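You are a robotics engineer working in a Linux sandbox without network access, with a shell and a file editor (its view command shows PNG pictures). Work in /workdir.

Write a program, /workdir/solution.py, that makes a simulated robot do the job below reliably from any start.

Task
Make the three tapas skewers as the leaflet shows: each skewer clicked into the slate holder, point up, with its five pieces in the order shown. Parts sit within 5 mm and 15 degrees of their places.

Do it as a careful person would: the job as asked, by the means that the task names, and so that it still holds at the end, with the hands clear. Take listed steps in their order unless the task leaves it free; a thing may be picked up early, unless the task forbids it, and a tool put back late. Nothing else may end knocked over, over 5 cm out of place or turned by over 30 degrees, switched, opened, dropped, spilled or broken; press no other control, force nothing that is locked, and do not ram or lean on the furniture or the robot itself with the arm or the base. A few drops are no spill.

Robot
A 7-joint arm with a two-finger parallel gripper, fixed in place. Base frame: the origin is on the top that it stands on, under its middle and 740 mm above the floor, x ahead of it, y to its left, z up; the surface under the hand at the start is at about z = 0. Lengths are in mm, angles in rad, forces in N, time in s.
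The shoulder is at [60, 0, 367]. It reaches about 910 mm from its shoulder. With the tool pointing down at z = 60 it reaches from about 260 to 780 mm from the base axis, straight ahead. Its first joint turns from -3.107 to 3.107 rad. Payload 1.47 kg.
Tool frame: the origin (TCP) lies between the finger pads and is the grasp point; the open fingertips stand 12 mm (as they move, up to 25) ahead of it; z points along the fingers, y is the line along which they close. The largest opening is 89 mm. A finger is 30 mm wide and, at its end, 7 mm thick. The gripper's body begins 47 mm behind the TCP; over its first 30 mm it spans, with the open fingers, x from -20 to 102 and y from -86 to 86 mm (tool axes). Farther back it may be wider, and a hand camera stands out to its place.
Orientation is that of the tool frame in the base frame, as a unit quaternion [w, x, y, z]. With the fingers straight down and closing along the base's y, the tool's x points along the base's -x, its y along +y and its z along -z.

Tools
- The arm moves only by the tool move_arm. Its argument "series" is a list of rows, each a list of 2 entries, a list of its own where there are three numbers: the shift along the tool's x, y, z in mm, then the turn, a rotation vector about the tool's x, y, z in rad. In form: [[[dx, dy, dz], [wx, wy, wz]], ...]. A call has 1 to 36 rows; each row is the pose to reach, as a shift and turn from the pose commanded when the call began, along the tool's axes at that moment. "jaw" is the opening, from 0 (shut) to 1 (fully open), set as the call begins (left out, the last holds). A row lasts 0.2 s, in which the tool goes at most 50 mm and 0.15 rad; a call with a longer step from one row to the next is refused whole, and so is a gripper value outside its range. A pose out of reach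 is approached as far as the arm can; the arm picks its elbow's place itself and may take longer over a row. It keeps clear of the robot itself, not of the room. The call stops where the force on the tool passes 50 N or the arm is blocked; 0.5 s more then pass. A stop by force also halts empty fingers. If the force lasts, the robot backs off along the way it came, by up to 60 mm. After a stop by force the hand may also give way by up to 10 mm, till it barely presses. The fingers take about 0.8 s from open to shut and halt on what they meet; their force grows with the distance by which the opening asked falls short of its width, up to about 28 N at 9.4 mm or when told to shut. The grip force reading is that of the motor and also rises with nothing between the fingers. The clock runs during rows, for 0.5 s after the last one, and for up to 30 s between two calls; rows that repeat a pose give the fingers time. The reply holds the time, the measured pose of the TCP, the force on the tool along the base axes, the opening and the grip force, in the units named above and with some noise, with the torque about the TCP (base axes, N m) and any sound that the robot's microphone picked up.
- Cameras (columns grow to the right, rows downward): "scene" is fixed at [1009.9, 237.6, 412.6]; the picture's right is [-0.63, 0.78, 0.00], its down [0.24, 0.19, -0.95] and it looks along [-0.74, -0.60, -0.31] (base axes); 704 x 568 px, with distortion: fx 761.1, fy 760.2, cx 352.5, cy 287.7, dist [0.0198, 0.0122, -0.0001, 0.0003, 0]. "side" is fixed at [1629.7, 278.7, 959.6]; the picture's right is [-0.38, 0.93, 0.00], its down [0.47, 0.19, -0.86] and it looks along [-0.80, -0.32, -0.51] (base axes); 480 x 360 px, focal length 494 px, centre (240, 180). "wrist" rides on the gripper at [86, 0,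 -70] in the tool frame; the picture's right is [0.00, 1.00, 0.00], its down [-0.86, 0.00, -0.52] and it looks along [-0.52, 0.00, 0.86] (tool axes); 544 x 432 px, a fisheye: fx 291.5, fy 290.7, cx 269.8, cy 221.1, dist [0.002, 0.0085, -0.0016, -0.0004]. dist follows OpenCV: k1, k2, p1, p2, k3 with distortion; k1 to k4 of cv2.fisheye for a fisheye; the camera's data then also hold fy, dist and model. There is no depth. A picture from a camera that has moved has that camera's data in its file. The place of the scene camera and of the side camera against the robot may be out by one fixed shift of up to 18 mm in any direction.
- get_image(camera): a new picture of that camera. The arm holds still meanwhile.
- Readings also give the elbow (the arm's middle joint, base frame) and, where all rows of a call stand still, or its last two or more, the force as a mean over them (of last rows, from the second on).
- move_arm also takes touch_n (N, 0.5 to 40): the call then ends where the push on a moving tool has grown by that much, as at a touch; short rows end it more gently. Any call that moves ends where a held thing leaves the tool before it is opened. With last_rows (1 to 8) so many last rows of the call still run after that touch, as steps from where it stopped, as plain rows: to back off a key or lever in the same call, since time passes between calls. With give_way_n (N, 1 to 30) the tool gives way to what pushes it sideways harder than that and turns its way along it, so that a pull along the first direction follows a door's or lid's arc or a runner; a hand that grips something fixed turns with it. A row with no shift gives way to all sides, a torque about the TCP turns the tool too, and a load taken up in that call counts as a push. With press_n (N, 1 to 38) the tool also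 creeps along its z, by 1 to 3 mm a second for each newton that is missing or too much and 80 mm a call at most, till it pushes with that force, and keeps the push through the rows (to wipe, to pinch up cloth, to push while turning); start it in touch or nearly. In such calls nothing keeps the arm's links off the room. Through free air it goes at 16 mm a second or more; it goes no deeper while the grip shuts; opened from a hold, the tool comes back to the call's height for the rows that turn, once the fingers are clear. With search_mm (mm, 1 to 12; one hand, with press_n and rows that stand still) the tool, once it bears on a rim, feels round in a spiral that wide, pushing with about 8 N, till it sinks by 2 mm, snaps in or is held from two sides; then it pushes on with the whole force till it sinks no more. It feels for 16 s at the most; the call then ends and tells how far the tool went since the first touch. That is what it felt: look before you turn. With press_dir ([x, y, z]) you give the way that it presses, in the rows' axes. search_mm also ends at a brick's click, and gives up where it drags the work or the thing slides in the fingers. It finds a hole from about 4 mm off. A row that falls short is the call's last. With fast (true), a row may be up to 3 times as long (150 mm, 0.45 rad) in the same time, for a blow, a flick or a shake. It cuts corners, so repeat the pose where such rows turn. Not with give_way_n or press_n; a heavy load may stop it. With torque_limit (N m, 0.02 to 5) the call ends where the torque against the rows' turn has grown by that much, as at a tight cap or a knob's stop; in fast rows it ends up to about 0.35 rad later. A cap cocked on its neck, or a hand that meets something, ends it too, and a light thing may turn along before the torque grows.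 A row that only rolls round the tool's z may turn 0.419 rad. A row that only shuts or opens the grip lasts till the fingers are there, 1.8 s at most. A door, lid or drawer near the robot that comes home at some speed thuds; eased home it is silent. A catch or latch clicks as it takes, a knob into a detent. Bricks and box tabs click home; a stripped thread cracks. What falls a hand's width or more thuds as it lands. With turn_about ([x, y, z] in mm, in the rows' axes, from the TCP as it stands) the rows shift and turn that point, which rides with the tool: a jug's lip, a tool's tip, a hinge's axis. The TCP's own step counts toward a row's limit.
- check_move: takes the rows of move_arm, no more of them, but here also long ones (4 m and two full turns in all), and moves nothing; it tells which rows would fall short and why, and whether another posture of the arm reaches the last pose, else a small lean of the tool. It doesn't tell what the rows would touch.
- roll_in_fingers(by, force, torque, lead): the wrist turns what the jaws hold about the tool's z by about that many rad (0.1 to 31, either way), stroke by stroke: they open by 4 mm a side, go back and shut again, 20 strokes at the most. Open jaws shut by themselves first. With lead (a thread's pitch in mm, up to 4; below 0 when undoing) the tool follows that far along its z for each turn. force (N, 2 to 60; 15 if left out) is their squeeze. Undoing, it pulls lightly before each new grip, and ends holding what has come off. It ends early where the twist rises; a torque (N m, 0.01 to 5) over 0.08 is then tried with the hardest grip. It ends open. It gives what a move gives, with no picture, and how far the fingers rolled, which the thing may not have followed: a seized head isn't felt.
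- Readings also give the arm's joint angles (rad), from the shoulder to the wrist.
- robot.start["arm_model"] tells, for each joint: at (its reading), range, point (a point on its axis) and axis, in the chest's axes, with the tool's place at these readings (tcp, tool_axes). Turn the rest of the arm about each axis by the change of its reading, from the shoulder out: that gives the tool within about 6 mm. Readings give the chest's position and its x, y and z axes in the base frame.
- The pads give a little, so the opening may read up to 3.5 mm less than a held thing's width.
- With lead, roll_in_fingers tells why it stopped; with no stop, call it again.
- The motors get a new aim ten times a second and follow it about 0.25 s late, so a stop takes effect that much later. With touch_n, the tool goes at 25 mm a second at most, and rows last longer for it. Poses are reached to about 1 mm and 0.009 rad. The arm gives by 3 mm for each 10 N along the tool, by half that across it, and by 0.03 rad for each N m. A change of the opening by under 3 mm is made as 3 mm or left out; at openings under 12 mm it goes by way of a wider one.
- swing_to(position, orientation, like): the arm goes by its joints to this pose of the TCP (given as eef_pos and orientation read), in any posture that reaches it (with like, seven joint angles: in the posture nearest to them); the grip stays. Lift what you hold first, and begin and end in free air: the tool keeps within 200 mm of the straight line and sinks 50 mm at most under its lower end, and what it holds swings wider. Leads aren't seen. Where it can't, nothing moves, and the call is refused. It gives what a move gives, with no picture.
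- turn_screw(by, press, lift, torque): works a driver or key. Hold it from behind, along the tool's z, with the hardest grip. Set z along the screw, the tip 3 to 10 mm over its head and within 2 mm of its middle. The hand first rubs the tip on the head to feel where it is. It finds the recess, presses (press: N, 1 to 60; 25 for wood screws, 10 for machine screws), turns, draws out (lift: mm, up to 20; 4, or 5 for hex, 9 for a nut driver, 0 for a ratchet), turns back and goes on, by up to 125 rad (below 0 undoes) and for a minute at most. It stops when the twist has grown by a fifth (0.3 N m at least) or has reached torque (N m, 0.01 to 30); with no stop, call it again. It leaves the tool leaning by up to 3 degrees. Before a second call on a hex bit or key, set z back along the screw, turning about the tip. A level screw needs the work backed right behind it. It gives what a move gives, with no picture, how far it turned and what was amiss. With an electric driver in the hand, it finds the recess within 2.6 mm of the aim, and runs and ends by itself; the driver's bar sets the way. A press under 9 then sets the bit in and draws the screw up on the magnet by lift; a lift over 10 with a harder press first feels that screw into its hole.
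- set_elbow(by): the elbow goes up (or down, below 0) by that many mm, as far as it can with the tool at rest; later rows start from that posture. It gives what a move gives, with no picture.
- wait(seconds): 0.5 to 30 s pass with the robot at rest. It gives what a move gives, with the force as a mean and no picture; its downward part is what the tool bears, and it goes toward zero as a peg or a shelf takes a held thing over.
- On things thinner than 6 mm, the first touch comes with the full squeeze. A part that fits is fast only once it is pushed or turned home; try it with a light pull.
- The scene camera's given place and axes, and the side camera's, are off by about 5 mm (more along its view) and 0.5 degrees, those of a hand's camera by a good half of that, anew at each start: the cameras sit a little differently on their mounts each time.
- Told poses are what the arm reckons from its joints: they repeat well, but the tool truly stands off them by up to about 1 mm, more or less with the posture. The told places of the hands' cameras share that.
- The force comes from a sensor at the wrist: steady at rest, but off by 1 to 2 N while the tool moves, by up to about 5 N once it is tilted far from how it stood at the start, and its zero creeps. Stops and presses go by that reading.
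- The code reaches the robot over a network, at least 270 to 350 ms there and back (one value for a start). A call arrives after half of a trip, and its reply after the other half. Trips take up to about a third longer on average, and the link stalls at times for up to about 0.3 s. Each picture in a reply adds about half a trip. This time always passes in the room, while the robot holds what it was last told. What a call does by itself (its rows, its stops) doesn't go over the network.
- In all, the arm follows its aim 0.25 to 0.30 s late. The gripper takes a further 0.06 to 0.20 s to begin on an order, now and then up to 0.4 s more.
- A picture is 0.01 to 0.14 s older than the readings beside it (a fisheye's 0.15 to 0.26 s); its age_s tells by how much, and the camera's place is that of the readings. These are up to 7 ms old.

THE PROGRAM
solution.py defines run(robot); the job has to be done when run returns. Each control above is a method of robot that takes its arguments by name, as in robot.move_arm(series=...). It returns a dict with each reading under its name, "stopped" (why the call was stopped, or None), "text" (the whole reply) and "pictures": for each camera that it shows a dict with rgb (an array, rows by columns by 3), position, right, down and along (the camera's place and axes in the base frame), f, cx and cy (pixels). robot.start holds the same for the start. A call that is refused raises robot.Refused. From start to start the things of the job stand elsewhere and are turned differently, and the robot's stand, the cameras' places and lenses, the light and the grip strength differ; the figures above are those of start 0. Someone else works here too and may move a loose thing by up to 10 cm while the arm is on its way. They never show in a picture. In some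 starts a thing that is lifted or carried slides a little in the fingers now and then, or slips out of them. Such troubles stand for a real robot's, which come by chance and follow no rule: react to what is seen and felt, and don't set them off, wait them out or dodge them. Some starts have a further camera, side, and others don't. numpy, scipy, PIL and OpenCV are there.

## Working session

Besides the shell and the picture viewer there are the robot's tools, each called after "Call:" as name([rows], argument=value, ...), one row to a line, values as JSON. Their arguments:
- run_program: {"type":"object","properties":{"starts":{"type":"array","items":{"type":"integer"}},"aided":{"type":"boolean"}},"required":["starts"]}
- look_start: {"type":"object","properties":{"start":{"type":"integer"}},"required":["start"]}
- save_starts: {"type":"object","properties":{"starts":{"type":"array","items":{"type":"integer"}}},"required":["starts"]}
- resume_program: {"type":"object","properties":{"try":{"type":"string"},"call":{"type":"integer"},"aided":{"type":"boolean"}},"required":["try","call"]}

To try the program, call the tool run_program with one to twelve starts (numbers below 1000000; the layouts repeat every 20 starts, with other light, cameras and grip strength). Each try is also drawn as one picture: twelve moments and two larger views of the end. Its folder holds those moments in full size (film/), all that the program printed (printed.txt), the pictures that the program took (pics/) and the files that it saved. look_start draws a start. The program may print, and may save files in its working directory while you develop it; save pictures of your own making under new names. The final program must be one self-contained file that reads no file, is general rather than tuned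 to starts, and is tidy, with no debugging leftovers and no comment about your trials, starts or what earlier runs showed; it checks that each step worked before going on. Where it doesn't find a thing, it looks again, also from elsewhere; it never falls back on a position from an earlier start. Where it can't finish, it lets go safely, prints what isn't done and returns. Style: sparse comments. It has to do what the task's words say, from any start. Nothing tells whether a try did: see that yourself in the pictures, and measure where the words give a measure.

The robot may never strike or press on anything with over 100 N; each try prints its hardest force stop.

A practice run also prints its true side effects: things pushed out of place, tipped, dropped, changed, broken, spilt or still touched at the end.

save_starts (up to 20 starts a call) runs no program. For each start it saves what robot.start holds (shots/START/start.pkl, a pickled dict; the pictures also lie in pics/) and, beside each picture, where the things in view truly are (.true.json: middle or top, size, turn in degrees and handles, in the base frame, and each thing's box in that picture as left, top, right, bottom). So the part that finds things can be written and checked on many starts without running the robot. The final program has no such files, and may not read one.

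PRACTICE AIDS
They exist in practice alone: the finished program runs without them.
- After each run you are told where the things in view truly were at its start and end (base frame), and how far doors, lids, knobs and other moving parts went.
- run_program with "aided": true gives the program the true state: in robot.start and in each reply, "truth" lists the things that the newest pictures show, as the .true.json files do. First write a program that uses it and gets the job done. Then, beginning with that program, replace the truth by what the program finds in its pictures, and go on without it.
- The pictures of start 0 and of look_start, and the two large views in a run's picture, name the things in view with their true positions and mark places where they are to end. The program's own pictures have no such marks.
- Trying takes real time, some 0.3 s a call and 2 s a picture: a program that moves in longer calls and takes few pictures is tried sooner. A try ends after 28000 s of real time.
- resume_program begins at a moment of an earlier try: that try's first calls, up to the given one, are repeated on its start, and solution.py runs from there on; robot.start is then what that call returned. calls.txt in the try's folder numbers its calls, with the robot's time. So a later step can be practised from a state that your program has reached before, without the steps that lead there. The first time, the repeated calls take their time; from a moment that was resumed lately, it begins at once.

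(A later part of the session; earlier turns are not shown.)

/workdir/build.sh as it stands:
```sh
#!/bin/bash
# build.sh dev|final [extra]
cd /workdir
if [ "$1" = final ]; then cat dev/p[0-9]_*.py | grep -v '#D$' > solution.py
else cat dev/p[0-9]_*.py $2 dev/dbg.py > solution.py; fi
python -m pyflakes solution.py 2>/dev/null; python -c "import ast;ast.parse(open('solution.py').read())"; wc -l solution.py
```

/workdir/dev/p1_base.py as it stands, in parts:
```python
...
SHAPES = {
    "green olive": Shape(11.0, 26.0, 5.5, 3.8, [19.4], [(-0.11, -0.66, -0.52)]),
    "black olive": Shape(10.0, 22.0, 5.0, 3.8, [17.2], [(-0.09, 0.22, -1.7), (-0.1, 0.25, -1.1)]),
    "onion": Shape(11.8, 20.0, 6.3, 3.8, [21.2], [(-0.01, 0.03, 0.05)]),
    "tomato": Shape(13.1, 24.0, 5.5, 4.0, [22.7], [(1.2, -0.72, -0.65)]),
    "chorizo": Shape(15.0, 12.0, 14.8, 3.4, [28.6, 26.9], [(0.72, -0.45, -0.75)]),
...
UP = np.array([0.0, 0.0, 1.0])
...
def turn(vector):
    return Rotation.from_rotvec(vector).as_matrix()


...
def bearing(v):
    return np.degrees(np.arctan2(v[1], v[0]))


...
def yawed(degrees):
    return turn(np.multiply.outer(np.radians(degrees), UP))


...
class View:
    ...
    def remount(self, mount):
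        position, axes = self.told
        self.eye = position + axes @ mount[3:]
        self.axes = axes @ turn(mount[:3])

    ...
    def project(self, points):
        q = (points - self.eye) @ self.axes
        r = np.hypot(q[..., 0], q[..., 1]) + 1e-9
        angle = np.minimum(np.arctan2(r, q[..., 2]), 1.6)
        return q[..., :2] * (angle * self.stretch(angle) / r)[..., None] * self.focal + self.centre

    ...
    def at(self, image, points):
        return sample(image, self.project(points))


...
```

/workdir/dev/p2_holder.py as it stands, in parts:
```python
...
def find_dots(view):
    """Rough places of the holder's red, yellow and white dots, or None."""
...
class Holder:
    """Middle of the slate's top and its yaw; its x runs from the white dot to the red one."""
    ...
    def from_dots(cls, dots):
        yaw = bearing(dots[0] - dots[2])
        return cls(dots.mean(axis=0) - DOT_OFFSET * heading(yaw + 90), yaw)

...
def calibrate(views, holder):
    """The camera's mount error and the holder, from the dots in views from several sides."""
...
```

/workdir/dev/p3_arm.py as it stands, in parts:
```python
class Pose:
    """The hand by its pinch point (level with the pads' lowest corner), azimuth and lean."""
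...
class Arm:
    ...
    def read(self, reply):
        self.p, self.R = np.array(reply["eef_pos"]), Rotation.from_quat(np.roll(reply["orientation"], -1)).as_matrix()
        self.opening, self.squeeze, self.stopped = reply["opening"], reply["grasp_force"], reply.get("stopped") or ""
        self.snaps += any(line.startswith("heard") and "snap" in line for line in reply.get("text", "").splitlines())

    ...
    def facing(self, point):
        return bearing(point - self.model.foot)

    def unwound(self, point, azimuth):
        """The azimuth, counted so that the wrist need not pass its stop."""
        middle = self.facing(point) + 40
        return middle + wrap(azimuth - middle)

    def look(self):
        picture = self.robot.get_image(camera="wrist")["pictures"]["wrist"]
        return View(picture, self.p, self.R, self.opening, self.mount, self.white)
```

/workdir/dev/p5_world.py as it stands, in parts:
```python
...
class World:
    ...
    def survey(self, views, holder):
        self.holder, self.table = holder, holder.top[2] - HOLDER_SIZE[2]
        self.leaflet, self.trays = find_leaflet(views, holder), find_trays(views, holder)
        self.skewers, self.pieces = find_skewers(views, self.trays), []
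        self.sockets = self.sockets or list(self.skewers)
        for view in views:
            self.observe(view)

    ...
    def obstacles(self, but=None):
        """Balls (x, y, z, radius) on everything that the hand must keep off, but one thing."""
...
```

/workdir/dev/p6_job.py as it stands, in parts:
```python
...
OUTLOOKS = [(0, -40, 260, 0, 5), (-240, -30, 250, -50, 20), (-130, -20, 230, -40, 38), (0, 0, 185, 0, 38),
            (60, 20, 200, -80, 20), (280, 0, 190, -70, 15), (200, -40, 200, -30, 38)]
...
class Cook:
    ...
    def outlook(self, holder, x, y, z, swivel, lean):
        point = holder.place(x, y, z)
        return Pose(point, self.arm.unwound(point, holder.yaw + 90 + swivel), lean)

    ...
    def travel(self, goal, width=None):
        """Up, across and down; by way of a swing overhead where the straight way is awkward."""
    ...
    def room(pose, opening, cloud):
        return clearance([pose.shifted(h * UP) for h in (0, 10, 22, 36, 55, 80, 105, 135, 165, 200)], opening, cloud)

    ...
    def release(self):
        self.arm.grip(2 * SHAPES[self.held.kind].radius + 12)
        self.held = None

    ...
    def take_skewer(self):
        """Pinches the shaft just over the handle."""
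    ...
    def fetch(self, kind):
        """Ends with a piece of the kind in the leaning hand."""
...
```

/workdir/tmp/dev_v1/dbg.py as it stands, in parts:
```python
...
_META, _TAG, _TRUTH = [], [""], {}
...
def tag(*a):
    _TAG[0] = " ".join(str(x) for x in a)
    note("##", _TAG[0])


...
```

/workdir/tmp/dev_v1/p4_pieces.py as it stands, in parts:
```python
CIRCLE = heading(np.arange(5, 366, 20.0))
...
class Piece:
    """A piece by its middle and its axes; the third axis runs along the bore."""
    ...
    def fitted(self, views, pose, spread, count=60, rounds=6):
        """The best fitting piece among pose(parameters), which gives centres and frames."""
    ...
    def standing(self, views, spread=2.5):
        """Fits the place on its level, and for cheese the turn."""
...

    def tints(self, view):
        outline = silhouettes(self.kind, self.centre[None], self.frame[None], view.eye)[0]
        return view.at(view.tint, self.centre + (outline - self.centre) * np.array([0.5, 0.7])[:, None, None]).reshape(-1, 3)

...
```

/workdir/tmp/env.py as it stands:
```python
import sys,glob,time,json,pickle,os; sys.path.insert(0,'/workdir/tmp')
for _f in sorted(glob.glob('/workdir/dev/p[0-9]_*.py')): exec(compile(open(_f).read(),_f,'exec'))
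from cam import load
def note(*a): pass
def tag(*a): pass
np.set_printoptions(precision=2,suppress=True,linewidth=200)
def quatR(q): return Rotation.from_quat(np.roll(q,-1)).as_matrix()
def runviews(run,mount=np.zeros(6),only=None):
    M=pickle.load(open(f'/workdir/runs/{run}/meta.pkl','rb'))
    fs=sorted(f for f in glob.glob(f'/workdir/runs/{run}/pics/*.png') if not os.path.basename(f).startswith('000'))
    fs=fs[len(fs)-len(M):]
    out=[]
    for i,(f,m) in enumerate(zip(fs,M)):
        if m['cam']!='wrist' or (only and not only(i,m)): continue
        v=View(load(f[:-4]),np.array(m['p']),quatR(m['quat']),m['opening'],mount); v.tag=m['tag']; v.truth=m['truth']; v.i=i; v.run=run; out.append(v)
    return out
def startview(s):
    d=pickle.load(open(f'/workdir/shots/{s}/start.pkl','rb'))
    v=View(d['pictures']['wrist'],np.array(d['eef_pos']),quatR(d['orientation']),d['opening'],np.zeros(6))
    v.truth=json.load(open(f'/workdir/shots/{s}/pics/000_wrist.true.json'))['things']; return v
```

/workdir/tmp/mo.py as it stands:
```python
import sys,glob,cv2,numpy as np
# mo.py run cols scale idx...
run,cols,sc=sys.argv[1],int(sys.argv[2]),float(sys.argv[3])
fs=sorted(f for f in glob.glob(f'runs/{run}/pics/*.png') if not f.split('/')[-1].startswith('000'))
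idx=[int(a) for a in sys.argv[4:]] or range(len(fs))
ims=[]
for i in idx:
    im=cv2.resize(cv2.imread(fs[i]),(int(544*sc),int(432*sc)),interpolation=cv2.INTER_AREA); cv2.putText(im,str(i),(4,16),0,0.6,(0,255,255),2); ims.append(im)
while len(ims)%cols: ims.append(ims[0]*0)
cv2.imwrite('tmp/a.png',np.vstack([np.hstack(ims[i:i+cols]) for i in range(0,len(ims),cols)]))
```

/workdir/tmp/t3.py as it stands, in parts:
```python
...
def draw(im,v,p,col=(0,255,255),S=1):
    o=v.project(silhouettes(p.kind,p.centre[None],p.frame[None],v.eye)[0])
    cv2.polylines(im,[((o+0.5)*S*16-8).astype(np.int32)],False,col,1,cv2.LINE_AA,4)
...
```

```bash
cd /workdir && grep -n "pic" runs/019_start5/log.txt | cut -c1-40 | tr '\n' ';'; python - <<'E'
import glob,cv2,numpy as np
def pics(run): return sorted(f for f in glob.glob(f'runs/{run}/pics/*.png') if not f.split('/')[-1].startswith('000'))
a=pics('019_start5')
ims=[cv2.resize(cv2.imread(f)[200:432,210:350],None,fx=3,fy=3,interpolation=cv2.INTER_CUBIC) for f in (a[11],a[14],a[15],a[-1])]
cv2.imwrite('tmp/a.png',np.hstack(ims))
E
grep -E "^tap|MISHAP" runs/019_start5/log.txt | tr '\n' ' ' | cut -c1-2600
```

```text
5:4 pic 0 wrist;8:6 pic 1 wrist;11:8 pic 2 wrist;14:10 pic 3 wrist;17:12 pic 4 wrist;20:14 pic 5 wrist;23:16 pic 6 wrist;26:18 pic 7 wrist;29:20 pic 8 wrist;32:22 pic 9 wrist;114:24 pic 10 wrist;121:30 pic 11 wrist;133:38 pic 12 wrist;139:41 pic 13 wrist;146:47 pic 14 wrist;212:90 pic 15 wrist;345:178 pic 16 wrist;474:263 pic 17 wrist;tap [  0.1  -0.5 -16.5] tap [ 0.2 -0.7 -4. ] tap [ 0.1 -0.  -3.9] tap [ 0.6 -0.1 -4. ] tap [ 0.8  0.6 -3.9] tap [-0.3  1.  -4.1] tap [-0.7  0.7 -4. ] tap [-0.9 -1.  -3.8] tap [ 0.3 -1.6 -3.9] tap [0.7 0.5 1.1] tap [1.3 1.3 1.9] tap [1.4 2.3 1.6] tap [ 1.1  1.7 -3.8] tap [ 0.   1.9 -3.9] tap [-0.8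  1.3  2.1] tap [-1.1  1.3  2.8] tap [-0.6 -1.6 -1.5] tap [-1.4 -2.   0.9] tap [-1.  -2.8 -3.8] tap [ 0.4 -2.1 -3.8] tap [ 0.6 -0.6  1.5] MISHAP the skewer does not enter the hole tap [ 0.  -0.2 -3.9] tap [ 0.2  0.2 -3.7] tap [ 0.3 -0.1 -3.8] tap [ 0.9  1.  -3.8] tap [ 0.1  0.9 -3.8] tap [-0.4  0.3 -3.8] tap [-0.8 -1.8  0.9] tap [-0.4 -1.4 -3.5] tap [ 0.8  0.3 -3.7] tap [1.8 2.4 1. ] tap [1.5 1.8 0.5] tap [ 1.1  1.6 -3.7] tap [-0.2  1.8 -3.6] tap [-1.1  2.1  2.7] tap [-1.   0.8  2.7] tap [-0.8 -2.2 -3.5] tap [-1.6 -2.4 -3.4] tap [-1.3 -2.6 -3.4] tap [-0.1 -2.1 -3.1] tap [ 1.4 -0.8  0.7] MISHAP the skewer does not enter the hole tap [ 0.1 -0.5 -0.5] tap [ 0.6 -0.9 -0.3] tap [ 1.3  0.7 -0.5] tap [ 0.9  1.2 -0.5] tap [-0.6  1.1 -0.5] tap [-1.4  0.3 -0.6] tap [-0.5 -1.  -0.4] tap [ 1.  -1.8 -0.7] tap [ 1.7  0.6 -0.5] tap [ 2.5  0.4 -0.4] tap [ 1.   3.  -0.5] tap [-0.1  2.3 -0.7] tap [-0.8  1.8 -0.4] tap [-2.2  1.3 -0.8] tap [-2.4 -0.  -0.6] tap [-1.7 -0.7 -0.7] tap [-1.  -2.8 -0.5] tap [-0.3 -1.9 -0.7] tap [ 1.5 -3.2 -0.8] tap [ 2.6 -0.5 -0.5] MISHAP the skewer does not enter the hole tap [ 0.1  0.  -3.6] tap [ 0.1 -0.2 -3.7] tap [ 1.1  0.3 -3.5] tap [ 0.9  0.2 -3.5] tap [-0.1  1.5 -3.6] tap [-0.5  0.6 -3.4] tap [-0.9 -0.7  1.6] tap [-0.4 -2.3 -3.2] tap [ 0.9 -0.2 -3.4] tap [ 1.4  1.8 -1.6] tap [ 1.6  2.4 -0.9] tap [ 1.4  2.3 -3.6] tap [ 0.1  1.3 -3.5] tap [-0.8  2.   3.1] tap [-1.  -0.4  1.5] tap [-0.4 -1.3  2.1] tap [-1.1 -2.2  2.3] tap [-1.3 -2.6 -3.2] tap [ 0.2 -2.2 -3.4] tap [ 0.8 -2.   0.1] MISHAP the skewer does not enter the hole tap [ 0.7 -0.5 -0.6] tap [ 0.1  0.1 -0.3] tap [ 0.9  0.2 -0.6] tap [ 1.1 -0.1 -0.7] tap [-0.3  1.2 -0.5] tap [-2.2 -0.1 -0.8] tap [-0.4 -1.1 -0.6] tap [ 0.6 -1.1 -0.7] tap [ 2.9  0.2 -0.9] tap [ 1.8  0.9 -0.8] tap [ 1.4  2.4 -0.9] tap [-0.   2.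  -0.8] tap [-1.6  2.3 -0.9] tap [-2.2  1.6 -0.9] tap [-2.2 -0.7 -1. ] tap [-2.3 -0.9 -1. ] tap [-0.9 -2.3 -1. ] tap [ 0.4 -2.8 -1. ] tap [ 0.8 -2.3 -1. ] tap [ 3.  -0.2 -1. ] MISHAP the skewer does not enter the hole tap [ 0.2  0.2 -3.8] tap [-0.2  0.3 -3.9] tap [ 1.  -0.3 -3.7] tap [ 1.   0.3 -3.9] tap [-0.2  2.4 -3.7] tap [-0.6 -1.2 -3.8] tap [-1.1 -0.7 -3.6] tap [-0.4 -1.3 -3.6] tap [ 0.6 -0.3 -0.3] tap [1.3 2.  3.1] tap [ 1.5  1.7 -0.6] tap [ 1.3  2.2 -3.5] tap [ 0.2  2.5 -3.7] tap [-1.2  
```

View /workdir/tmp/a.png

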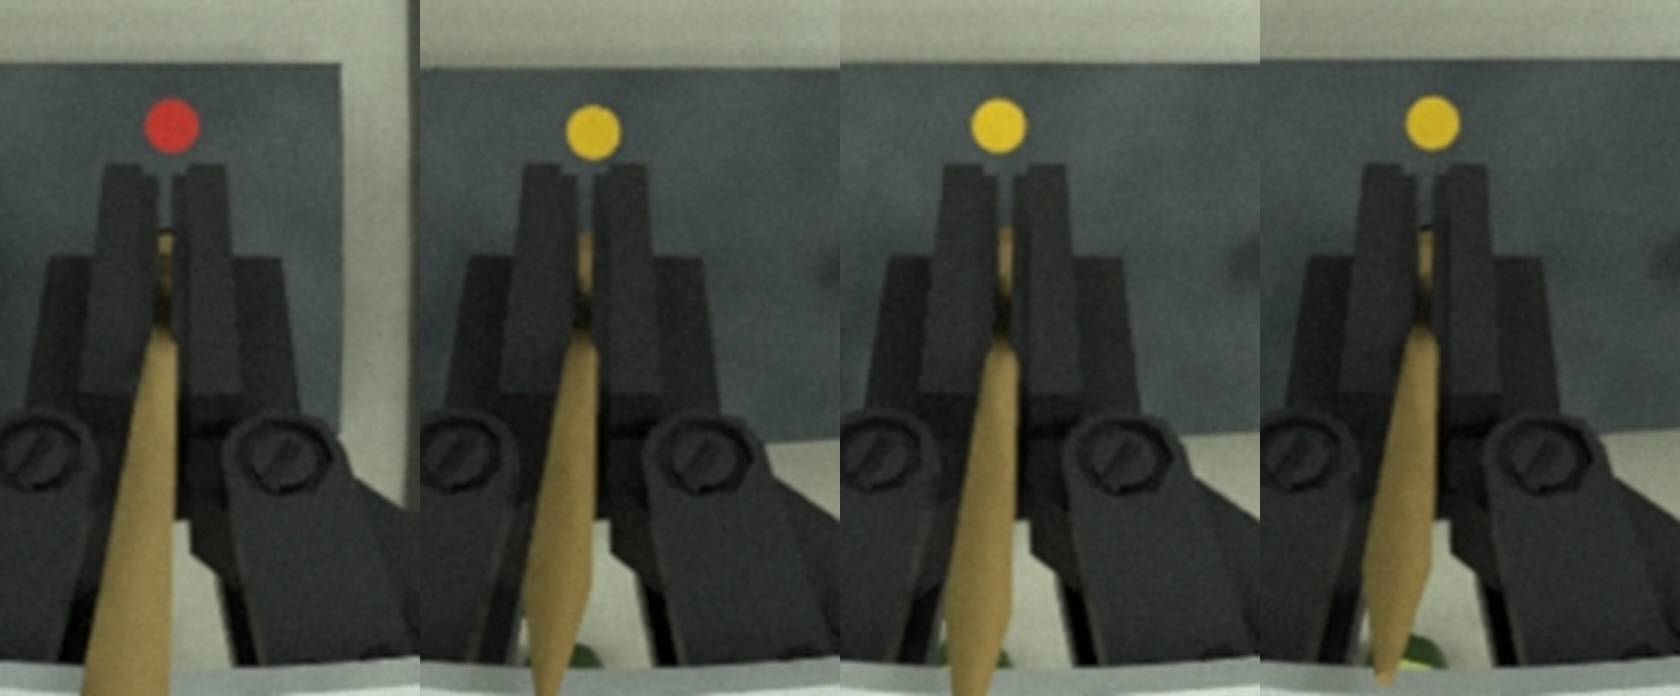

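```bash
cd /workdir && cat > dev/e9.py <<'E'


KN = {'gherkin chunk': 'gherkin', 'pearl onion': 'onion', 'cherry tomato': 'tomato', 'black olive': 'black olive', 'green olive': 'green olive', 'chorizo slice': 'chorizo', 'cheese cube': 'cheese'}


def run(robot):
    cook = Cook(robot)
    arm, world = cook.arm, cook.world
    cook.survey()
    rng = np.random.default_rng(int(arm.white[0]))
    cook.take_skewer()
    cook.travel(Pose(world.holder.place(200, 40, 200), arm.unwound(world.holder.top, 90), 45))
    cook.release()
    spots = [(-330, 100), (330, 100), (-100, 110), (100, 110), (0, 90), (-190, -90), (0, 30), (200, -20), (-300, -80), (60, -90)]
    for kind, (x, y) in zip(["green olive", "black olive", "onion", "tomato", "gherkin", "cheese", "chorizo", "black olive", "onion", "tomato"], spots):
        try:
            known = [p for p in world.pieces if getattr(p, "old", 0)]
            cook.fetch(kind)
            cook.travel(Pose(world.holder.place(x, y, 165), arm.unwound(world.holder.place(x, y), 70), rng.uniform(5, 30)))
            cook.release()
        except Trouble as t:
            print(kind, t)
            cook.held = None
    robot.wait(seconds=2)
    for place in OUTLOOKS:
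        tag("again", place[:2])
        cook.travel(cook.outlook(world.holder, *place), 89)
        arm.look()
    for t in list(_TRUTH["now"]):
        if t["name"] in KN and t["tilt"] > 5:
            print(t)
            c = np.array(t["centre"])
            for az in (0, 90, 180):
                pose = Pose(c * [1, 1, 0] + 50 * UP, arm.unwound(c, arm.facing(c) + az - 30), 0)
                if cook.room(pose, 60, world.obstacles()) > 5:
                    tag("examine", KN[t["name"]], *c)
                    cook.travel(pose, 60)
                    arm.look()
E
./build.sh dev dev/e9.py
```

```text
1257 solution.py
```

Call:
run_program(starts=[3,9], aided=true)

```text
start 3: the program ran to its end; ended at 443 s after 195 calls; force stops 0; side effects: none; picture: runs/020_start3/film.png
truly, at the start (base frame, mm): slate skewer holder middle [325.0, -330.0, 16.0], turned 180.0 degrees; gherkin chunk middle [147.0, -370.0, 12.0], turned 112.0 degrees; pearl onion middle [521.0, -222.0, 14.0], turned 180.0 degrees; cherry tomato middle [112.0, -441.0, 16.0], turned -43.0 degrees; black olive middle [523.0, -285.0, 15.0], turned 180.0 degrees; green olive middle [429.0, -458.0, 13.0], turned -2.0 degrees; chorizo slice middle [127.0, -295.0, 10.0], turned 180.0 degrees; cheese cube middle [121.0, -230.0, 12.0], turned 180.0 degrees; green olive middle [595.0, -350.0, 17.0], turned -163.0 degrees; cheese cube middle [53.0, -230.0, 12.0], turned -163.0 degrees; cherry tomato middle [60.0, -430.0, 16.0], turned -163.0 degrees; chorizo slice middle [59.0, -295.0, 10.0], turned -163.0 degrees; pearl onion middle [589.0, -222.0, 14.0], turned -163.0 degrees; gherkin chunk middle [61.0, -365.0, 12.0], turned -163.0 degrees; green olive middle [659.0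, -350.0, 17.0], turned -146.0 degrees; black olive middle [597.0, -285.0, 15.0], turned -163.0 degrees
truly, at the end (base frame, mm): slate skewer holder middle [325.0, -330.0, 16.0], turned 180.0 degrees; gherkin chunk middle [147.0, -370.0, 12.0], turned 111.0 degrees; pearl onion middle [221.0, -216.0, 11.0], turned 173.0 degrees; cherry tomato middle [397.0, -388.0, 13.0], turned -45.0 degrees; black olive middle [497.0, -428.0, 14.0], turned 151.0 degrees; green olive middle [429.0, -458.0, 13.0], turned -2.0 degrees; chorizo slice middle [318.0, -322.0, 38.0], turned 137.0 degrees; cheese cube middle [121.0, -230.0, 12.0], turned 180.0 degrees; green olive middle [595.0, -350.0, 17.0], turned -163.0 degrees; cheese cube middle [145.0, -395.0, 12.0], turned 58.0 degrees; cherry tomato middle [427.0, -219.0, 13.0], turned 171.0 degrees; chorizo slice middle [59.0, -295.0, 10.0], turned -163.0 degrees; pearl onion middle [2.0, -476.0, 15.0], turned 177.0 degrees; gherkin chunk middle [321.0, -247.0, 8.0], turned -177.0 degrees; green olive middle [-40.0, -250.0, 15.0], turned -144.0 degrees; black olive middle [597.0, -285.0, 15.0], turned -163.0 degrees
{'name': 'pearl onion', 'centre': [221.0, -216.0, 11.0], 'size': [24.0, 24.0, 20.0], 'yaw': 173.0, 'tilt': 90, 'foot_top_z': [-5.0, 26.0]}
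{'name': 'cherry tomato', 'centre': [397.0, -388.0, 13.0], 'size': [27.0, 27.0, 24.0], 'yaw': -45.0, 'tilt': 132, 'foot_top_z': [-8.0, 34.0]}
{'name': 'black olive', 'centre': [497.0, -428.0, 14.0], 'size': [21.0, 21.0, 22.0], 'yaw': 151.0, 'tilt': 90, 'foot_top_z': [0.0, 27.0]}
{'name': 'cheese cube', 'centre': [145.0, -395.0, 12.0], 'size': [20.0, 20.0, 16.0], 'yaw': 58.0, 'tilt': 180, 'foot_top_z': [4.0, 20.0]}
{'name': 'cherry tomato', 'centre': [427.0, -219.0, 13.0], 'size': [27.0, 27.0, 24.0], 'yaw': 171.0, 'tilt': 48, 'foot_top_z': [-8.0, 34.0]}
{'name': 'pearl onion', 'centre': [2.0, -476.0, 15.0], 'size': [24.0, 24.0, 20.0], 'yaw': 177.0, 'tilt': 52, 'foot_top_z': [-3.0, 34.0]}
{'name': 'green olive', 'centre': [-40.0, -250.0, 15.0], 'size': [23.0, 23.0, 26.0], 'yaw': -144.0, 'tilt': 90, 'foot_top_z': [0.0, 29.0]}

start 9: the program crashed; ended at 280 s after 125 calls; force stops 0; side effects: none; picture: runs/020_start9/film.png
truly, at the start (base frame, mm): slate skewer holder middle [175.0, -330.0, 16.0], turned 180.0 degrees; gherkin chunk middle [19.0, -467.0, 12.0], turned 19.0 degrees; pearl onion middle [371.0, -222.0, 14.0], turned 180.0 degrees; cherry tomato middle [198.0, -453.0, 12.0], turned 5.0 degrees; black olive middle [373.0, -285.0, 15.0], turned 180.0 degrees; green olive middle [375.0, -350.0, 17.0], turned 180.0 degrees; chorizo slice middle [-23.0, -295.0, 10.0], turned 180.0 degrees; cheese cube middle [-29.0, -230.0, 12.0], turned 180.0 degrees; green olive middle [445.0, -350.0, 17.0], turned -163.0 degrees; cheese cube middle [-97.0, -230.0, 12.0], turned -163.0 degrees; cherry tomato middle [-90.0, -430.0, 16.0], turned -163.0 degrees; chorizo slice middle [-91.0, -295.0, 10.0], turned -163.0 degrees; pearl onion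 middle [439.0, -222.0, 14.0], turned -163.0 degrees; gherkin chunk middle [-89.0, -365.0, 12.0], turned -163.0 degrees; green olive middle [509.0, -350.0, 17.0], turned -146.0 degrees; black olive middle [447.0, -285.0, 15.0], turned -163.0 degrees
truly, at the end (base frame, mm): slate skewer holder middle [175.0, -330.0, 16.0], turned 180.0 degrees; gherkin chunk middle [19.0, -467.0, 12.0], turned 19.0 degrees; pearl onion middle [95.0, -227.0, 11.0], turned 41.0 degrees; cherry tomato middle [178.0, -487.0, 13.0], turned -127.0 degrees; black olive middle [374.0, -288.0, 15.0], turned -180.0 degrees; green olive middle [-177.0, -247.0, 15.0], turned 114.0 degrees; chorizo slice middle [146.0, -361.0, 38.0], turned 48.0 degrees; cheese cube middle [-28.0, -445.0, 12.0], turned -90.0 degrees; green olive middle [445.0, -353.0, 17.0], turned -163.0 degrees; cheese cube middle [-97.0, -230.0, 12.0], turned -163.0 degrees; cherry tomato middle [161.0, -259.0, 12.0], turned -5.0 degrees; chorizo slice middle [-91.0, -295.0, 10.0], turned -163.0 degrees; pearl onion middle [440.0, -190.0, 14.0], turned 158.0 degrees; gherkin chunk middle [184.0, -127.0, 11.0], turned 102.0 degrees; green olive middle [509.0, -352.0, 17.0], turned -146.0 degrees; black olive middle [447.0, -287.0, 15.0], turned -163.0 degrees
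black olive stopped in row 7: the force on the tool changed by as much as was asked
black olive stopped in row 7: the force on the tool changed by as much as was asked
onion stopped in row 1: the held thing left the tool
{'name': 'pearl onion', 'centre': [95.0, -227.0, 11.0], 'size': [24.0, 24.0, 20.0], 'yaw': 41.0, 'tilt': 90, 'foot_top_z': [-5.0, 26.0]}
Traceback (most recent call last):
  File "solution.py", line 1257, in run
    _run(_Spy(robot))
    ~~~~^^^^^^^^^^^^^
  File "solution.py", line 1200, in run
    cook.travel(pose, 60)
    ~~~~~~~~~~~^^^^^^^^^^
  File "solution.py", line 850, in travel
    self.must(not arm.stopped)
    ~~~~~~~~~^^^^^^^^^^^^^^^^^
  File "solution.py", line 836, in must
    raise Trouble(self.arm.stopped.split(";")[0] or "a pose is out of reach")
<run_path>.Trouble: stopped in row 31: the arm was blocked (arm near the robot's body)
```

```bash
cd /workdir; grep -E "^##" runs/020_start3/log.txt | tail -32 | tr '\n' ';'; grep -E " pic " runs/020_start3/log.txt | tail -1; grep -v blob runs/020_start9/log.txt | sed -e 's/: the force on the tool changed.*/ TOUCH/' | grep -B6 -E "stopped" | cut -c1-190 | tail -50
```

```text
## look onion;## between onion;## look tomato;## between tomato;## again (0, -40);## again (-240, -30);## again (-130, -20);## again (0, 0);## again (60, 20);## again (280, 0);## again (200, -40);## examine onion 221.0 -216.0 11.0;## examine onion 221.0 -216.0 11.0;## examine onion 221.0 -216.0 11.0;## examine tomato 397.0 -388.0 13.0;## examine tomato 397.0 -388.0 13.0;## examine tomato 397.0 -388.0 13.0;## examine black olive 497.0 -428.0 14.0;## examine black olive 497.0 -428.0 14.0;## examine black olive 497.0 -428.0 14.0;## examine cheese 145.0 -395.0 12.0;## examine cheese 145.0 -395.0 12.0;## examine cheese 145.0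 -395.0 12.0;## examine tomato 427.0 -219.0 13.0;## examine tomato 427.0 -219.0 13.0;## examine tomato 427.0 -219.0 13.0;## examine onion 2.0 -476.0 15.0;## examine onion 2.0 -476.0 15.0;## examine onion 2.0 -476.0 15.0;## examine green olive -40.0 -250.0 15.0;## examine green olive -40.0 -250.0 15.0;## examine green olive -40.0 -250.0 15.0;195 pic 58 wrist
grasp [ 373.2 -284.9   15.5] 90 38.0 36.0 2.5 14.0
## look black olive
35 move_ 21 {'jaw': 0.4} t 83.8 p [373.0, -289.7, 80.5] F [0.3, -1.7, 0.9] o 36.7 0.0 q [ 1.4 -1.  -2.3  1.9 -0.3  1.1 -2.3]  
36 pic 11 wrist
seen [ 373.5 -285.7   15.5] [0.54, 0.52, 0.36, 0.93]
37 move_ 2  t 86.0 p [373.6, -291.2, 66.0] F [0.5, -1.6, 0.9] o 36.7 0.0 q [ 1.4 -1.  -2.3  1.9 -0.3  1.1 -2.3]  
38 move_ 7 {'touch_n': 3} t 88.2 p [373.8, -290.9, 41.8] F [0.5, -1.8, 1.0] o 36.7 0.1 q [ 1.5 -1.1 -2.3  1.8 -0.4  1.1 -2.3] stopped in row 7 TOUCH
--
seen [ -89.6 -365.1   12.5] [0.79, 0.67, 0.5, 0.43]
58 move_ 2  t 130.8 p [-93.5, -368.4, 65.9] F [0.6, -1.5, 0.8] o 38.4 0.1 q [ 0.2 -1.1 -2.2  1.8 -0.6  1.3 -2.4]  
59 move_ 7 {'touch_n': 3} t 133.1 p [-93.6, -368.4, 36.1] F [0.4, -1.2, 1.0] o 38.4 0.0 q [ 0.2 -1.1 -2.2  1.8 -0.6  1.3 -2.4]  
## between gherkin
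60 pic 17 wrist
seen [ -89.4 -365.8   12.5] [0.64, 0.64, 0.34, 0.94]
61 move_ 2 {'jaw': 0.24} t 136.4 p [-93.5, -368.5, 36.1] F [0.6, -1.4, 0.6] o 21.9 0.8 q [ 0.2 -1.1 -2.2  1.8 -0.6  1.3 -2.4] stopped in row 2: the held thing left the tool; the commanded po
--
grasp [ 373.5 -285.7   15.5] 90 38.0 36.0 2.5 14.0
## look black olive
84 move_ 12 {'jaw': 0.4} t 188.6 p [373.0, -291.2, 80.1] F [1.2, -2.2, 1.0] o 36.0 0.1 q [-1.3  0.7  0.5  1.9  0.1  1.1 -2.5]  
85 pic 22 wrist
seen [ 373.8 -287.8   15.5] [0.53, 0.53, 0.32, 0.93]
86 move_ 2  t 190.9 p [373.9, -293.7, 65.5] F [0.5, -2.2, 1.2] o 36.0 0.1 q [-1.3  0.8  0.4  1.9  0.1  1.1 -2.6]  
87 move_ 7 {'touch_n': 3} t 193.2 p [374.2, -292.3, 40.0] F [0.4, -1.2, 1.3] o 36.0 0.1 q [-1.3  0.8  0.4  1.8  0.1  1.1 -2.6] stopped in row 7 TOUCH
--
91 move_ 2  t 200.5 p [438.8, -229.6, 66.2] F [0.6, -2.1, 1.0] o 39.3 0.0 q [-1.2  0.8  0.5  1.9  0.2  1.  -2.4]  
92 move_ 7 {'touch_n': 3} t 202.8 p [439.3, -229.7, 36.0] F [0.6, -2.2, 0.9] o 39.3 0.0 q [-1.2  0.9  0.5  1.9  0.1  1.  -2.5]  
## between onion
93 pic 24 wrist
seen [ 439.6 -224.8   14.5] [0.63, 0.56, 0.4, 0.55]
94 move_ 2 {'jaw': 0.24} t 205.1 p [439.2, -229.7, 36.1] F [0.7, -2.1, 0.8] o 21.6 27.4 q [-1.2  0.9  0.5  1.9  0.1  1.  -2.5]  ['mean force: [0.57, -2.11, 0.98]']
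95 move_ 22  t 206.2 p [438.8, -228.9, 65.7] F [0.1, -2.4, 0.8] o 21.9 1.1 q [-1.2  0.8  0.5  1.9  0.2  1.  -2.4] stopped in row 1: the held thing left the tool; the commanded pose is now th
--
swinging
121 move_ 3  t 266.4 p [399.0, -360.2, 355.2] F [0.2, -1.3, 0.3] o 88.4 0.1 q [-3.  -0.8  1.5  1.7  1.2  1.9 -2.4]  
122 swing 0  t 269.6 p [372.3, -375.1, 358.3] F [1.0, -1.3, 0.7] o 88.4 0.1 q [-1.2  0.3  0.1  1.6  0.5  1.6 -2.3]  
123 move_ 4 {'jaw': 1.0} t 271.4 p [372.2, -374.1, 261.1] F [0.7, -1.3, 1.0] o 88.4 0.1 q [-1.2  0.4  0.1  1.8  0.5  1.4 -2.4]  
124 pic 33 wrist
## examine onion 95.0 -227.0 11.0
125 move_ 32 {'jaw': 0.67} t 279.9 p [94.3, -226.2, 100.2] F [-0.3, 0.1, -0.3] o 59.7 0.0 q [-1.9 -0.2  0.7  3.1  0.5  0.3  0.2] stopped in row 31: the arm was blocked (arm near the robot's 
```

```bash
cd /workdir && python tmp/mo.py 020_start3 3 1.1 31 32 34 36 38 41 44 47 56
```

```text
(no output)
```

View /workdir/tmp/a.png

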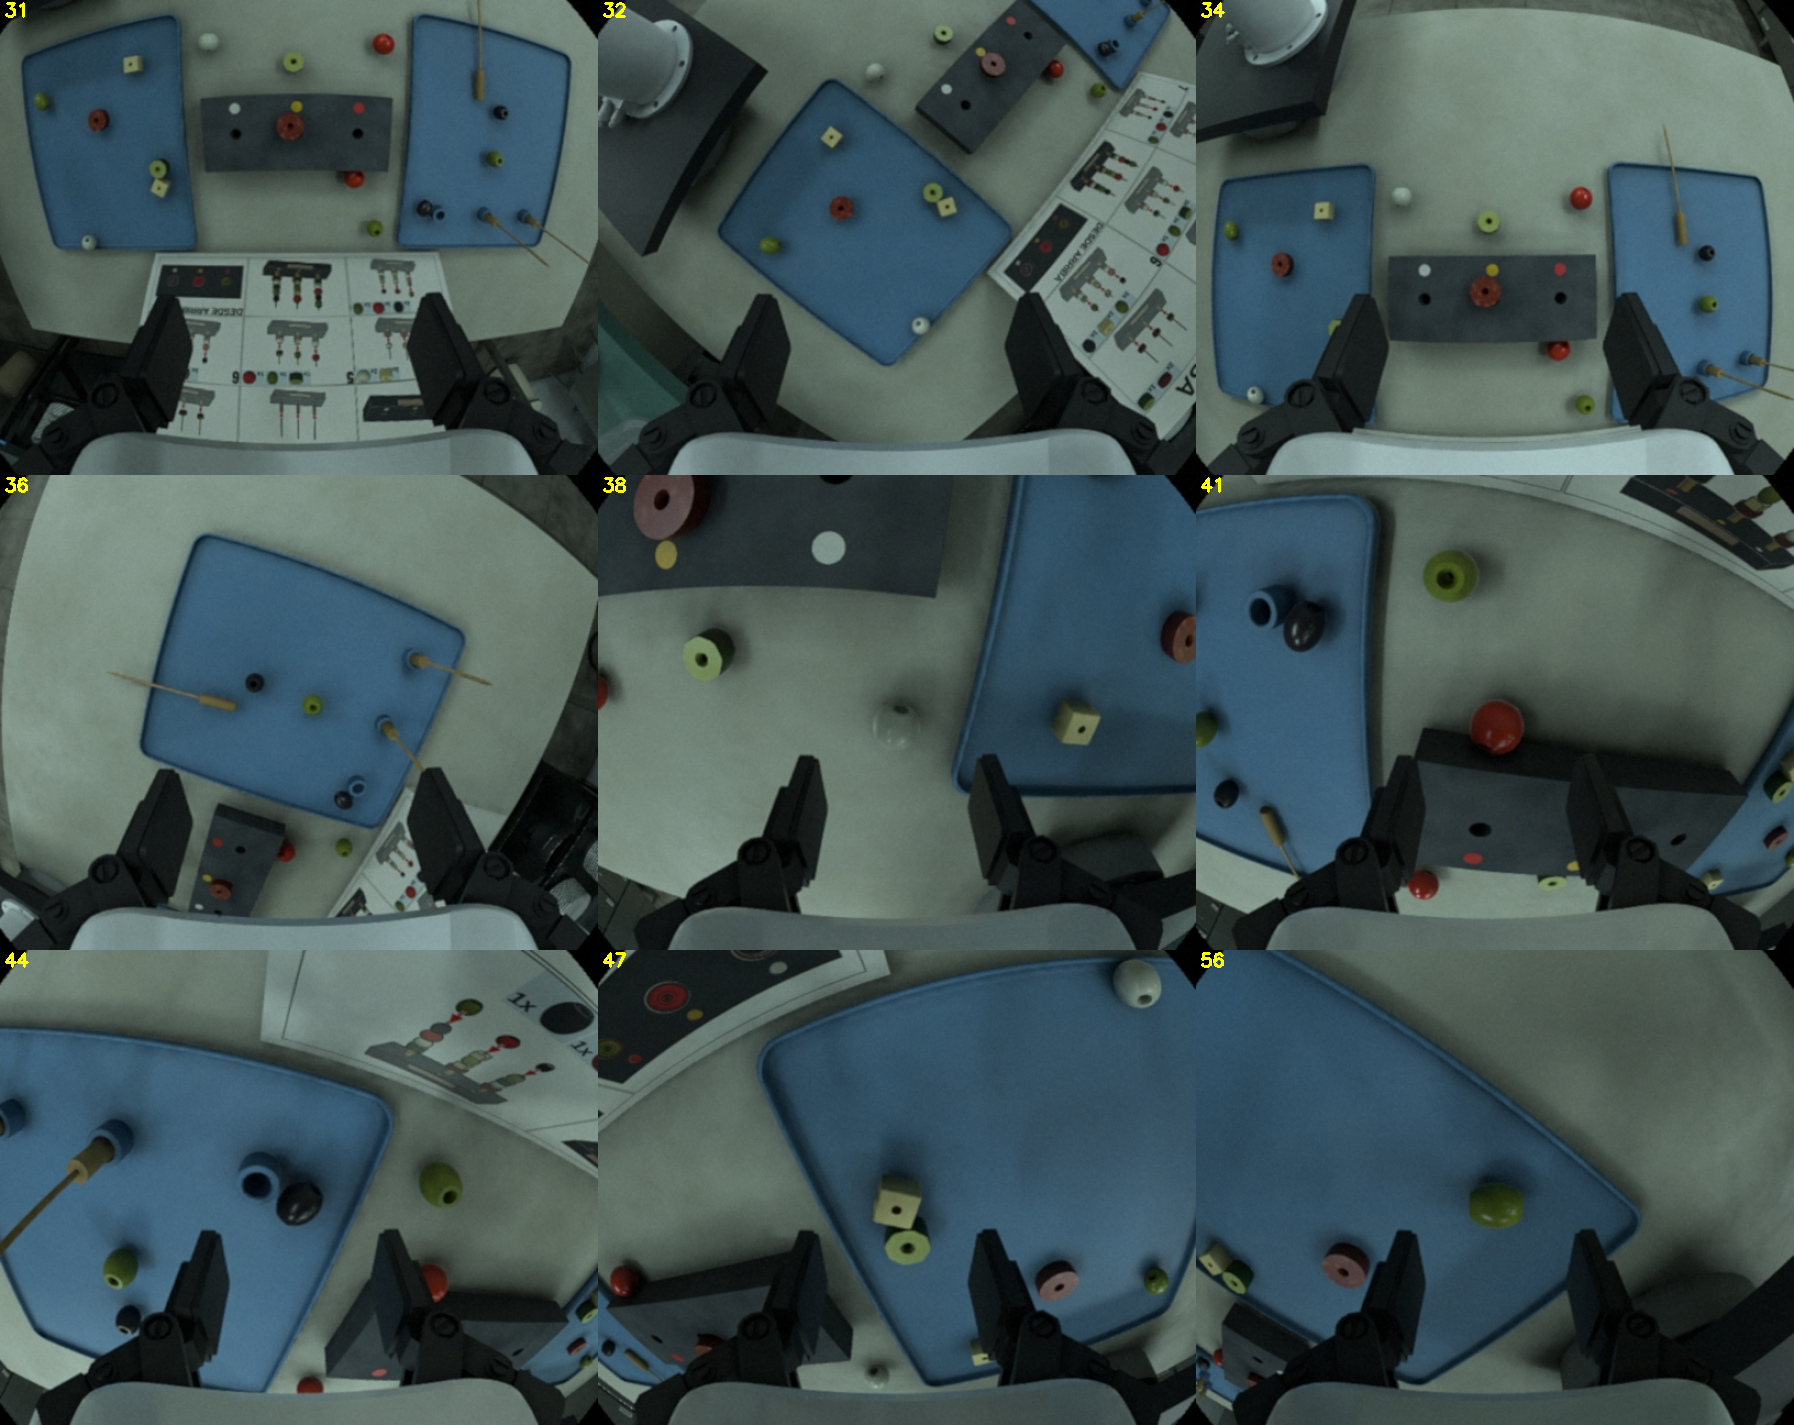

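```bash
cd /workdir && cat > tmp/t8.py <<'E'
exec(open('tmp/t3.py').read().split("if __name__")[0])
def prep2(run):
    V=runviews(run); S=[v for v in V if v.tag.startswith('survey')]
    for v in V:
        d=find_dots(v)
        if d is not None: break
    m,h=calibrate(S,Holder.from_dots(d))
    g=np.array([h.place(x,y,-32) for x in range(-90,91,10) for y in (70,80,90,100)])
    c=np.concatenate([v.at(v.rgb,g)[v.at(v.free,g)>0.99] for v in S]); w=np.median(c,0)
    for v in V: v.remount(m); v.white=w
    return V,h
def crop(v,p,S=4,r=36,gain=1.5):
    im=cv2.resize(np.clip(v.rgb[:,:,::-1]*gain,0,255).astype(np.uint8),None,fx=S,fy=S,interpolation=cv2.INTER_CUBIC); draw(im,v,p,S=S)
    a=p.frame[:,2]*np.sign(p.frame[:,2]@(v.eye-p.centre))
    o=v.project(p.centre+a*p.shape.height/2+CIRCLE@p.frame.T*p.shape.bore); cv2.polylines(im,[((o+0.5)*S*16-8).astype(np.int32)],False,(0,255,255),1,cv2.LINE_AA,4)
    c=(v.project(p.centre)*S).astype(int); im=cv2.copyMakeBorder(im,r*S,r*S,r*S,r*S,0)
    return im[c[1]:c[1]+2*r*S,c[0]:c[0]+2*r*S]
def sheet(ims,cols):
    while len(ims)%cols: ims.append(ims[0]*0)
    cv2.imwrite('tmp/a.png',np.vstack([np.hstack(ims[i:i+cols]) for i in range(0,len(ims),cols)]))
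if __name__=='__main__':
    V,h=prep2(sys.argv[1]); G={}
    for v in V:
        if v.tag.startswith('examine'): G.setdefault(v.tag,[]).append(v)
    ims=[]
    for tg,vs in G.items():
        w=tg.split(); kind=' '.join(w[1:-3]); c=np.array(w[-3:],float); t=min(vs[0].truth,key=lambda t:np.linalg.norm(t['centre']-c))
        t0=time.time(); p=Piece(kind,c+[1.5,-1.5,0]).resting(vs, 4 if c[2]-SHAPES[kind].radius>1.5 else 0)
        a=p.frame[:,2]*np.sign(p.frame[2,2])
        print(kind,p.centre-c,'tilt',round(np.degrees(np.arccos(a[2]))),t['tilt'],'dir',round(bearing(a)),t['yaw'],np.round([p.merit,p.outline,p.mouth,p.off_colour],2),round(time.time()-t0,1))
        ims+=[crop(v,p,3) for v in vs[:3]]
    sheet(ims,9)
E
python - <<'E'
def sub(path, old, new):
    s=open(path).read(); assert s.count(old)==1,(path,old,s.count(old)); open(path,'w').write(s.replace(old,new))
sub('/workdir/dev/p4_pieces.py','''    def tints(self, view):''','''    def lying(self, views, floor, tilt, yaw, spread):
        """Fits the place and the direction of the bore, which is tilted by about so much."""
        shape, rounded = self.shape, self.shape.end < 0.9 * self.shape.radius
        height = (shape.radius + shape.height / 2) / 2 if tilt < 70 else shape.radius * (0.95 if self.kind != "cheese" else 1)
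        centre = np.append(self.centre[:2], floor + height)

        def pose(tries):
            tilts = turn(np.outer(np.radians(tilt + tries[:, 4]), [0, 1, 0]))
            return centre + tries[:, :3], yawed(yaw + tries[:, 3]) @ tilts

        return self.fitted(views, pose, [2.0, 2.0, 0.5, spread, 5.0 * rounded], 100, 7)

    def resting(self, views, floor):
        """The best fit among all the ways in which the piece may have come to rest."""
        fits = [Piece(self.kind, [*self.centre[:2], floor + self.shape.height / 2]).standing(views)]
        fits += [self.lying(views, floor, 90, yaw, 15) for yaw in range(0, 180, 30)]
        if self.shape.end < 0.9 * self.shape.radius:
            fits += [self.lying(views, floor, 50, yaw, 20) for yaw in range(0, 360, 40)]
        note([round(float(f.merit), 2) for f in fits])  #D
        return max(fits, key=lambda piece: piece.merit)

    def tints(self, view):''')
E
sed -i 's/^def note(\*a): pass/def note(*a):\n    if os.environ.get("N"): print(*a)/' tmp/env.py; N=1 python tmp/t8.py 020_start3
```

```text
[0.06, 0.13, 0.14, 0.14, 0.14, 0.14, 0.14, 0.08, 0.09, 0.09, 0.08, 0.08, 0.09, 0.09, 0.09, 0.08]
onion [0.46 0.77 0.48] tilt 88 90 dir 83 173.0 [0.14 0.17 0.2  0.85] 0.4
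[0.39, 0.43, 0.41, 0.41, 0.42, 0.42, 0.42, 0.46, 0.47, 0.46, 0.47, 0.47, 0.46, 0.48, 0.45, 0.47]
tomato [-0.29 -0.18 -0.8 ] tilt 27 132 dir 136 -45.0 [0.48 0.52 0.42 1.61] 0.4
[0.32, 0.43, 0.43, 0.43, 0.43, 0.43, 0.43, 0.39, 0.39, 0.39, 0.39, 0.37, 0.37, 0.37, 0.36, 0.37]
black olive [ 0.49  1.29 -0.08] tilt 86 90 dir 61 151.0 [0.43 0.46 0.25 0.97] 0.4
[0.68, 0.27, 0.31, 0.32, 0.31, 0.28, 0.26]
cheese [0.5  0.23 0.  ] tilt 0 180 dir 0 58.0 [0.68 0.56 0.57 0.66] 0.4
[0.62, 0.66, 0.68, 0.67, 0.67, 0.67, 0.67, 0.68, 0.74, 0.74, 0.74, 0.68, 0.66, 0.66, 0.67, 0.67]
tomato [-0.12  0.29 -0.07] tilt 48 48 dir 64 171.0 [0.74 0.7  0.52 1.12] 0.4
[0.4, 0.45, 0.45, 0.45, 0.45, 0.45, 0.45, 0.47, 0.51, 0.51, 0.51, 0.51, 0.44, 0.45, 0.44, 0.44]
onion [0.63 1.08 0.09] tilt 45 52 dir 73 177.0 [0.51 0.5  0.27 0.65] 0.4
[0.38, 0.58, 0.58, 0.58, 0.58, 0.58, 0.59, 0.5, 0.57, 0.57, 0.57, 0.58, 0.56, 0.52, 0.49, 0.5]
green olive [ 0.59  0.61 -0.27] tilt 90 90 dir 125 -144.0 [0.59 0.66 0.14 1.  ] 0.4
```

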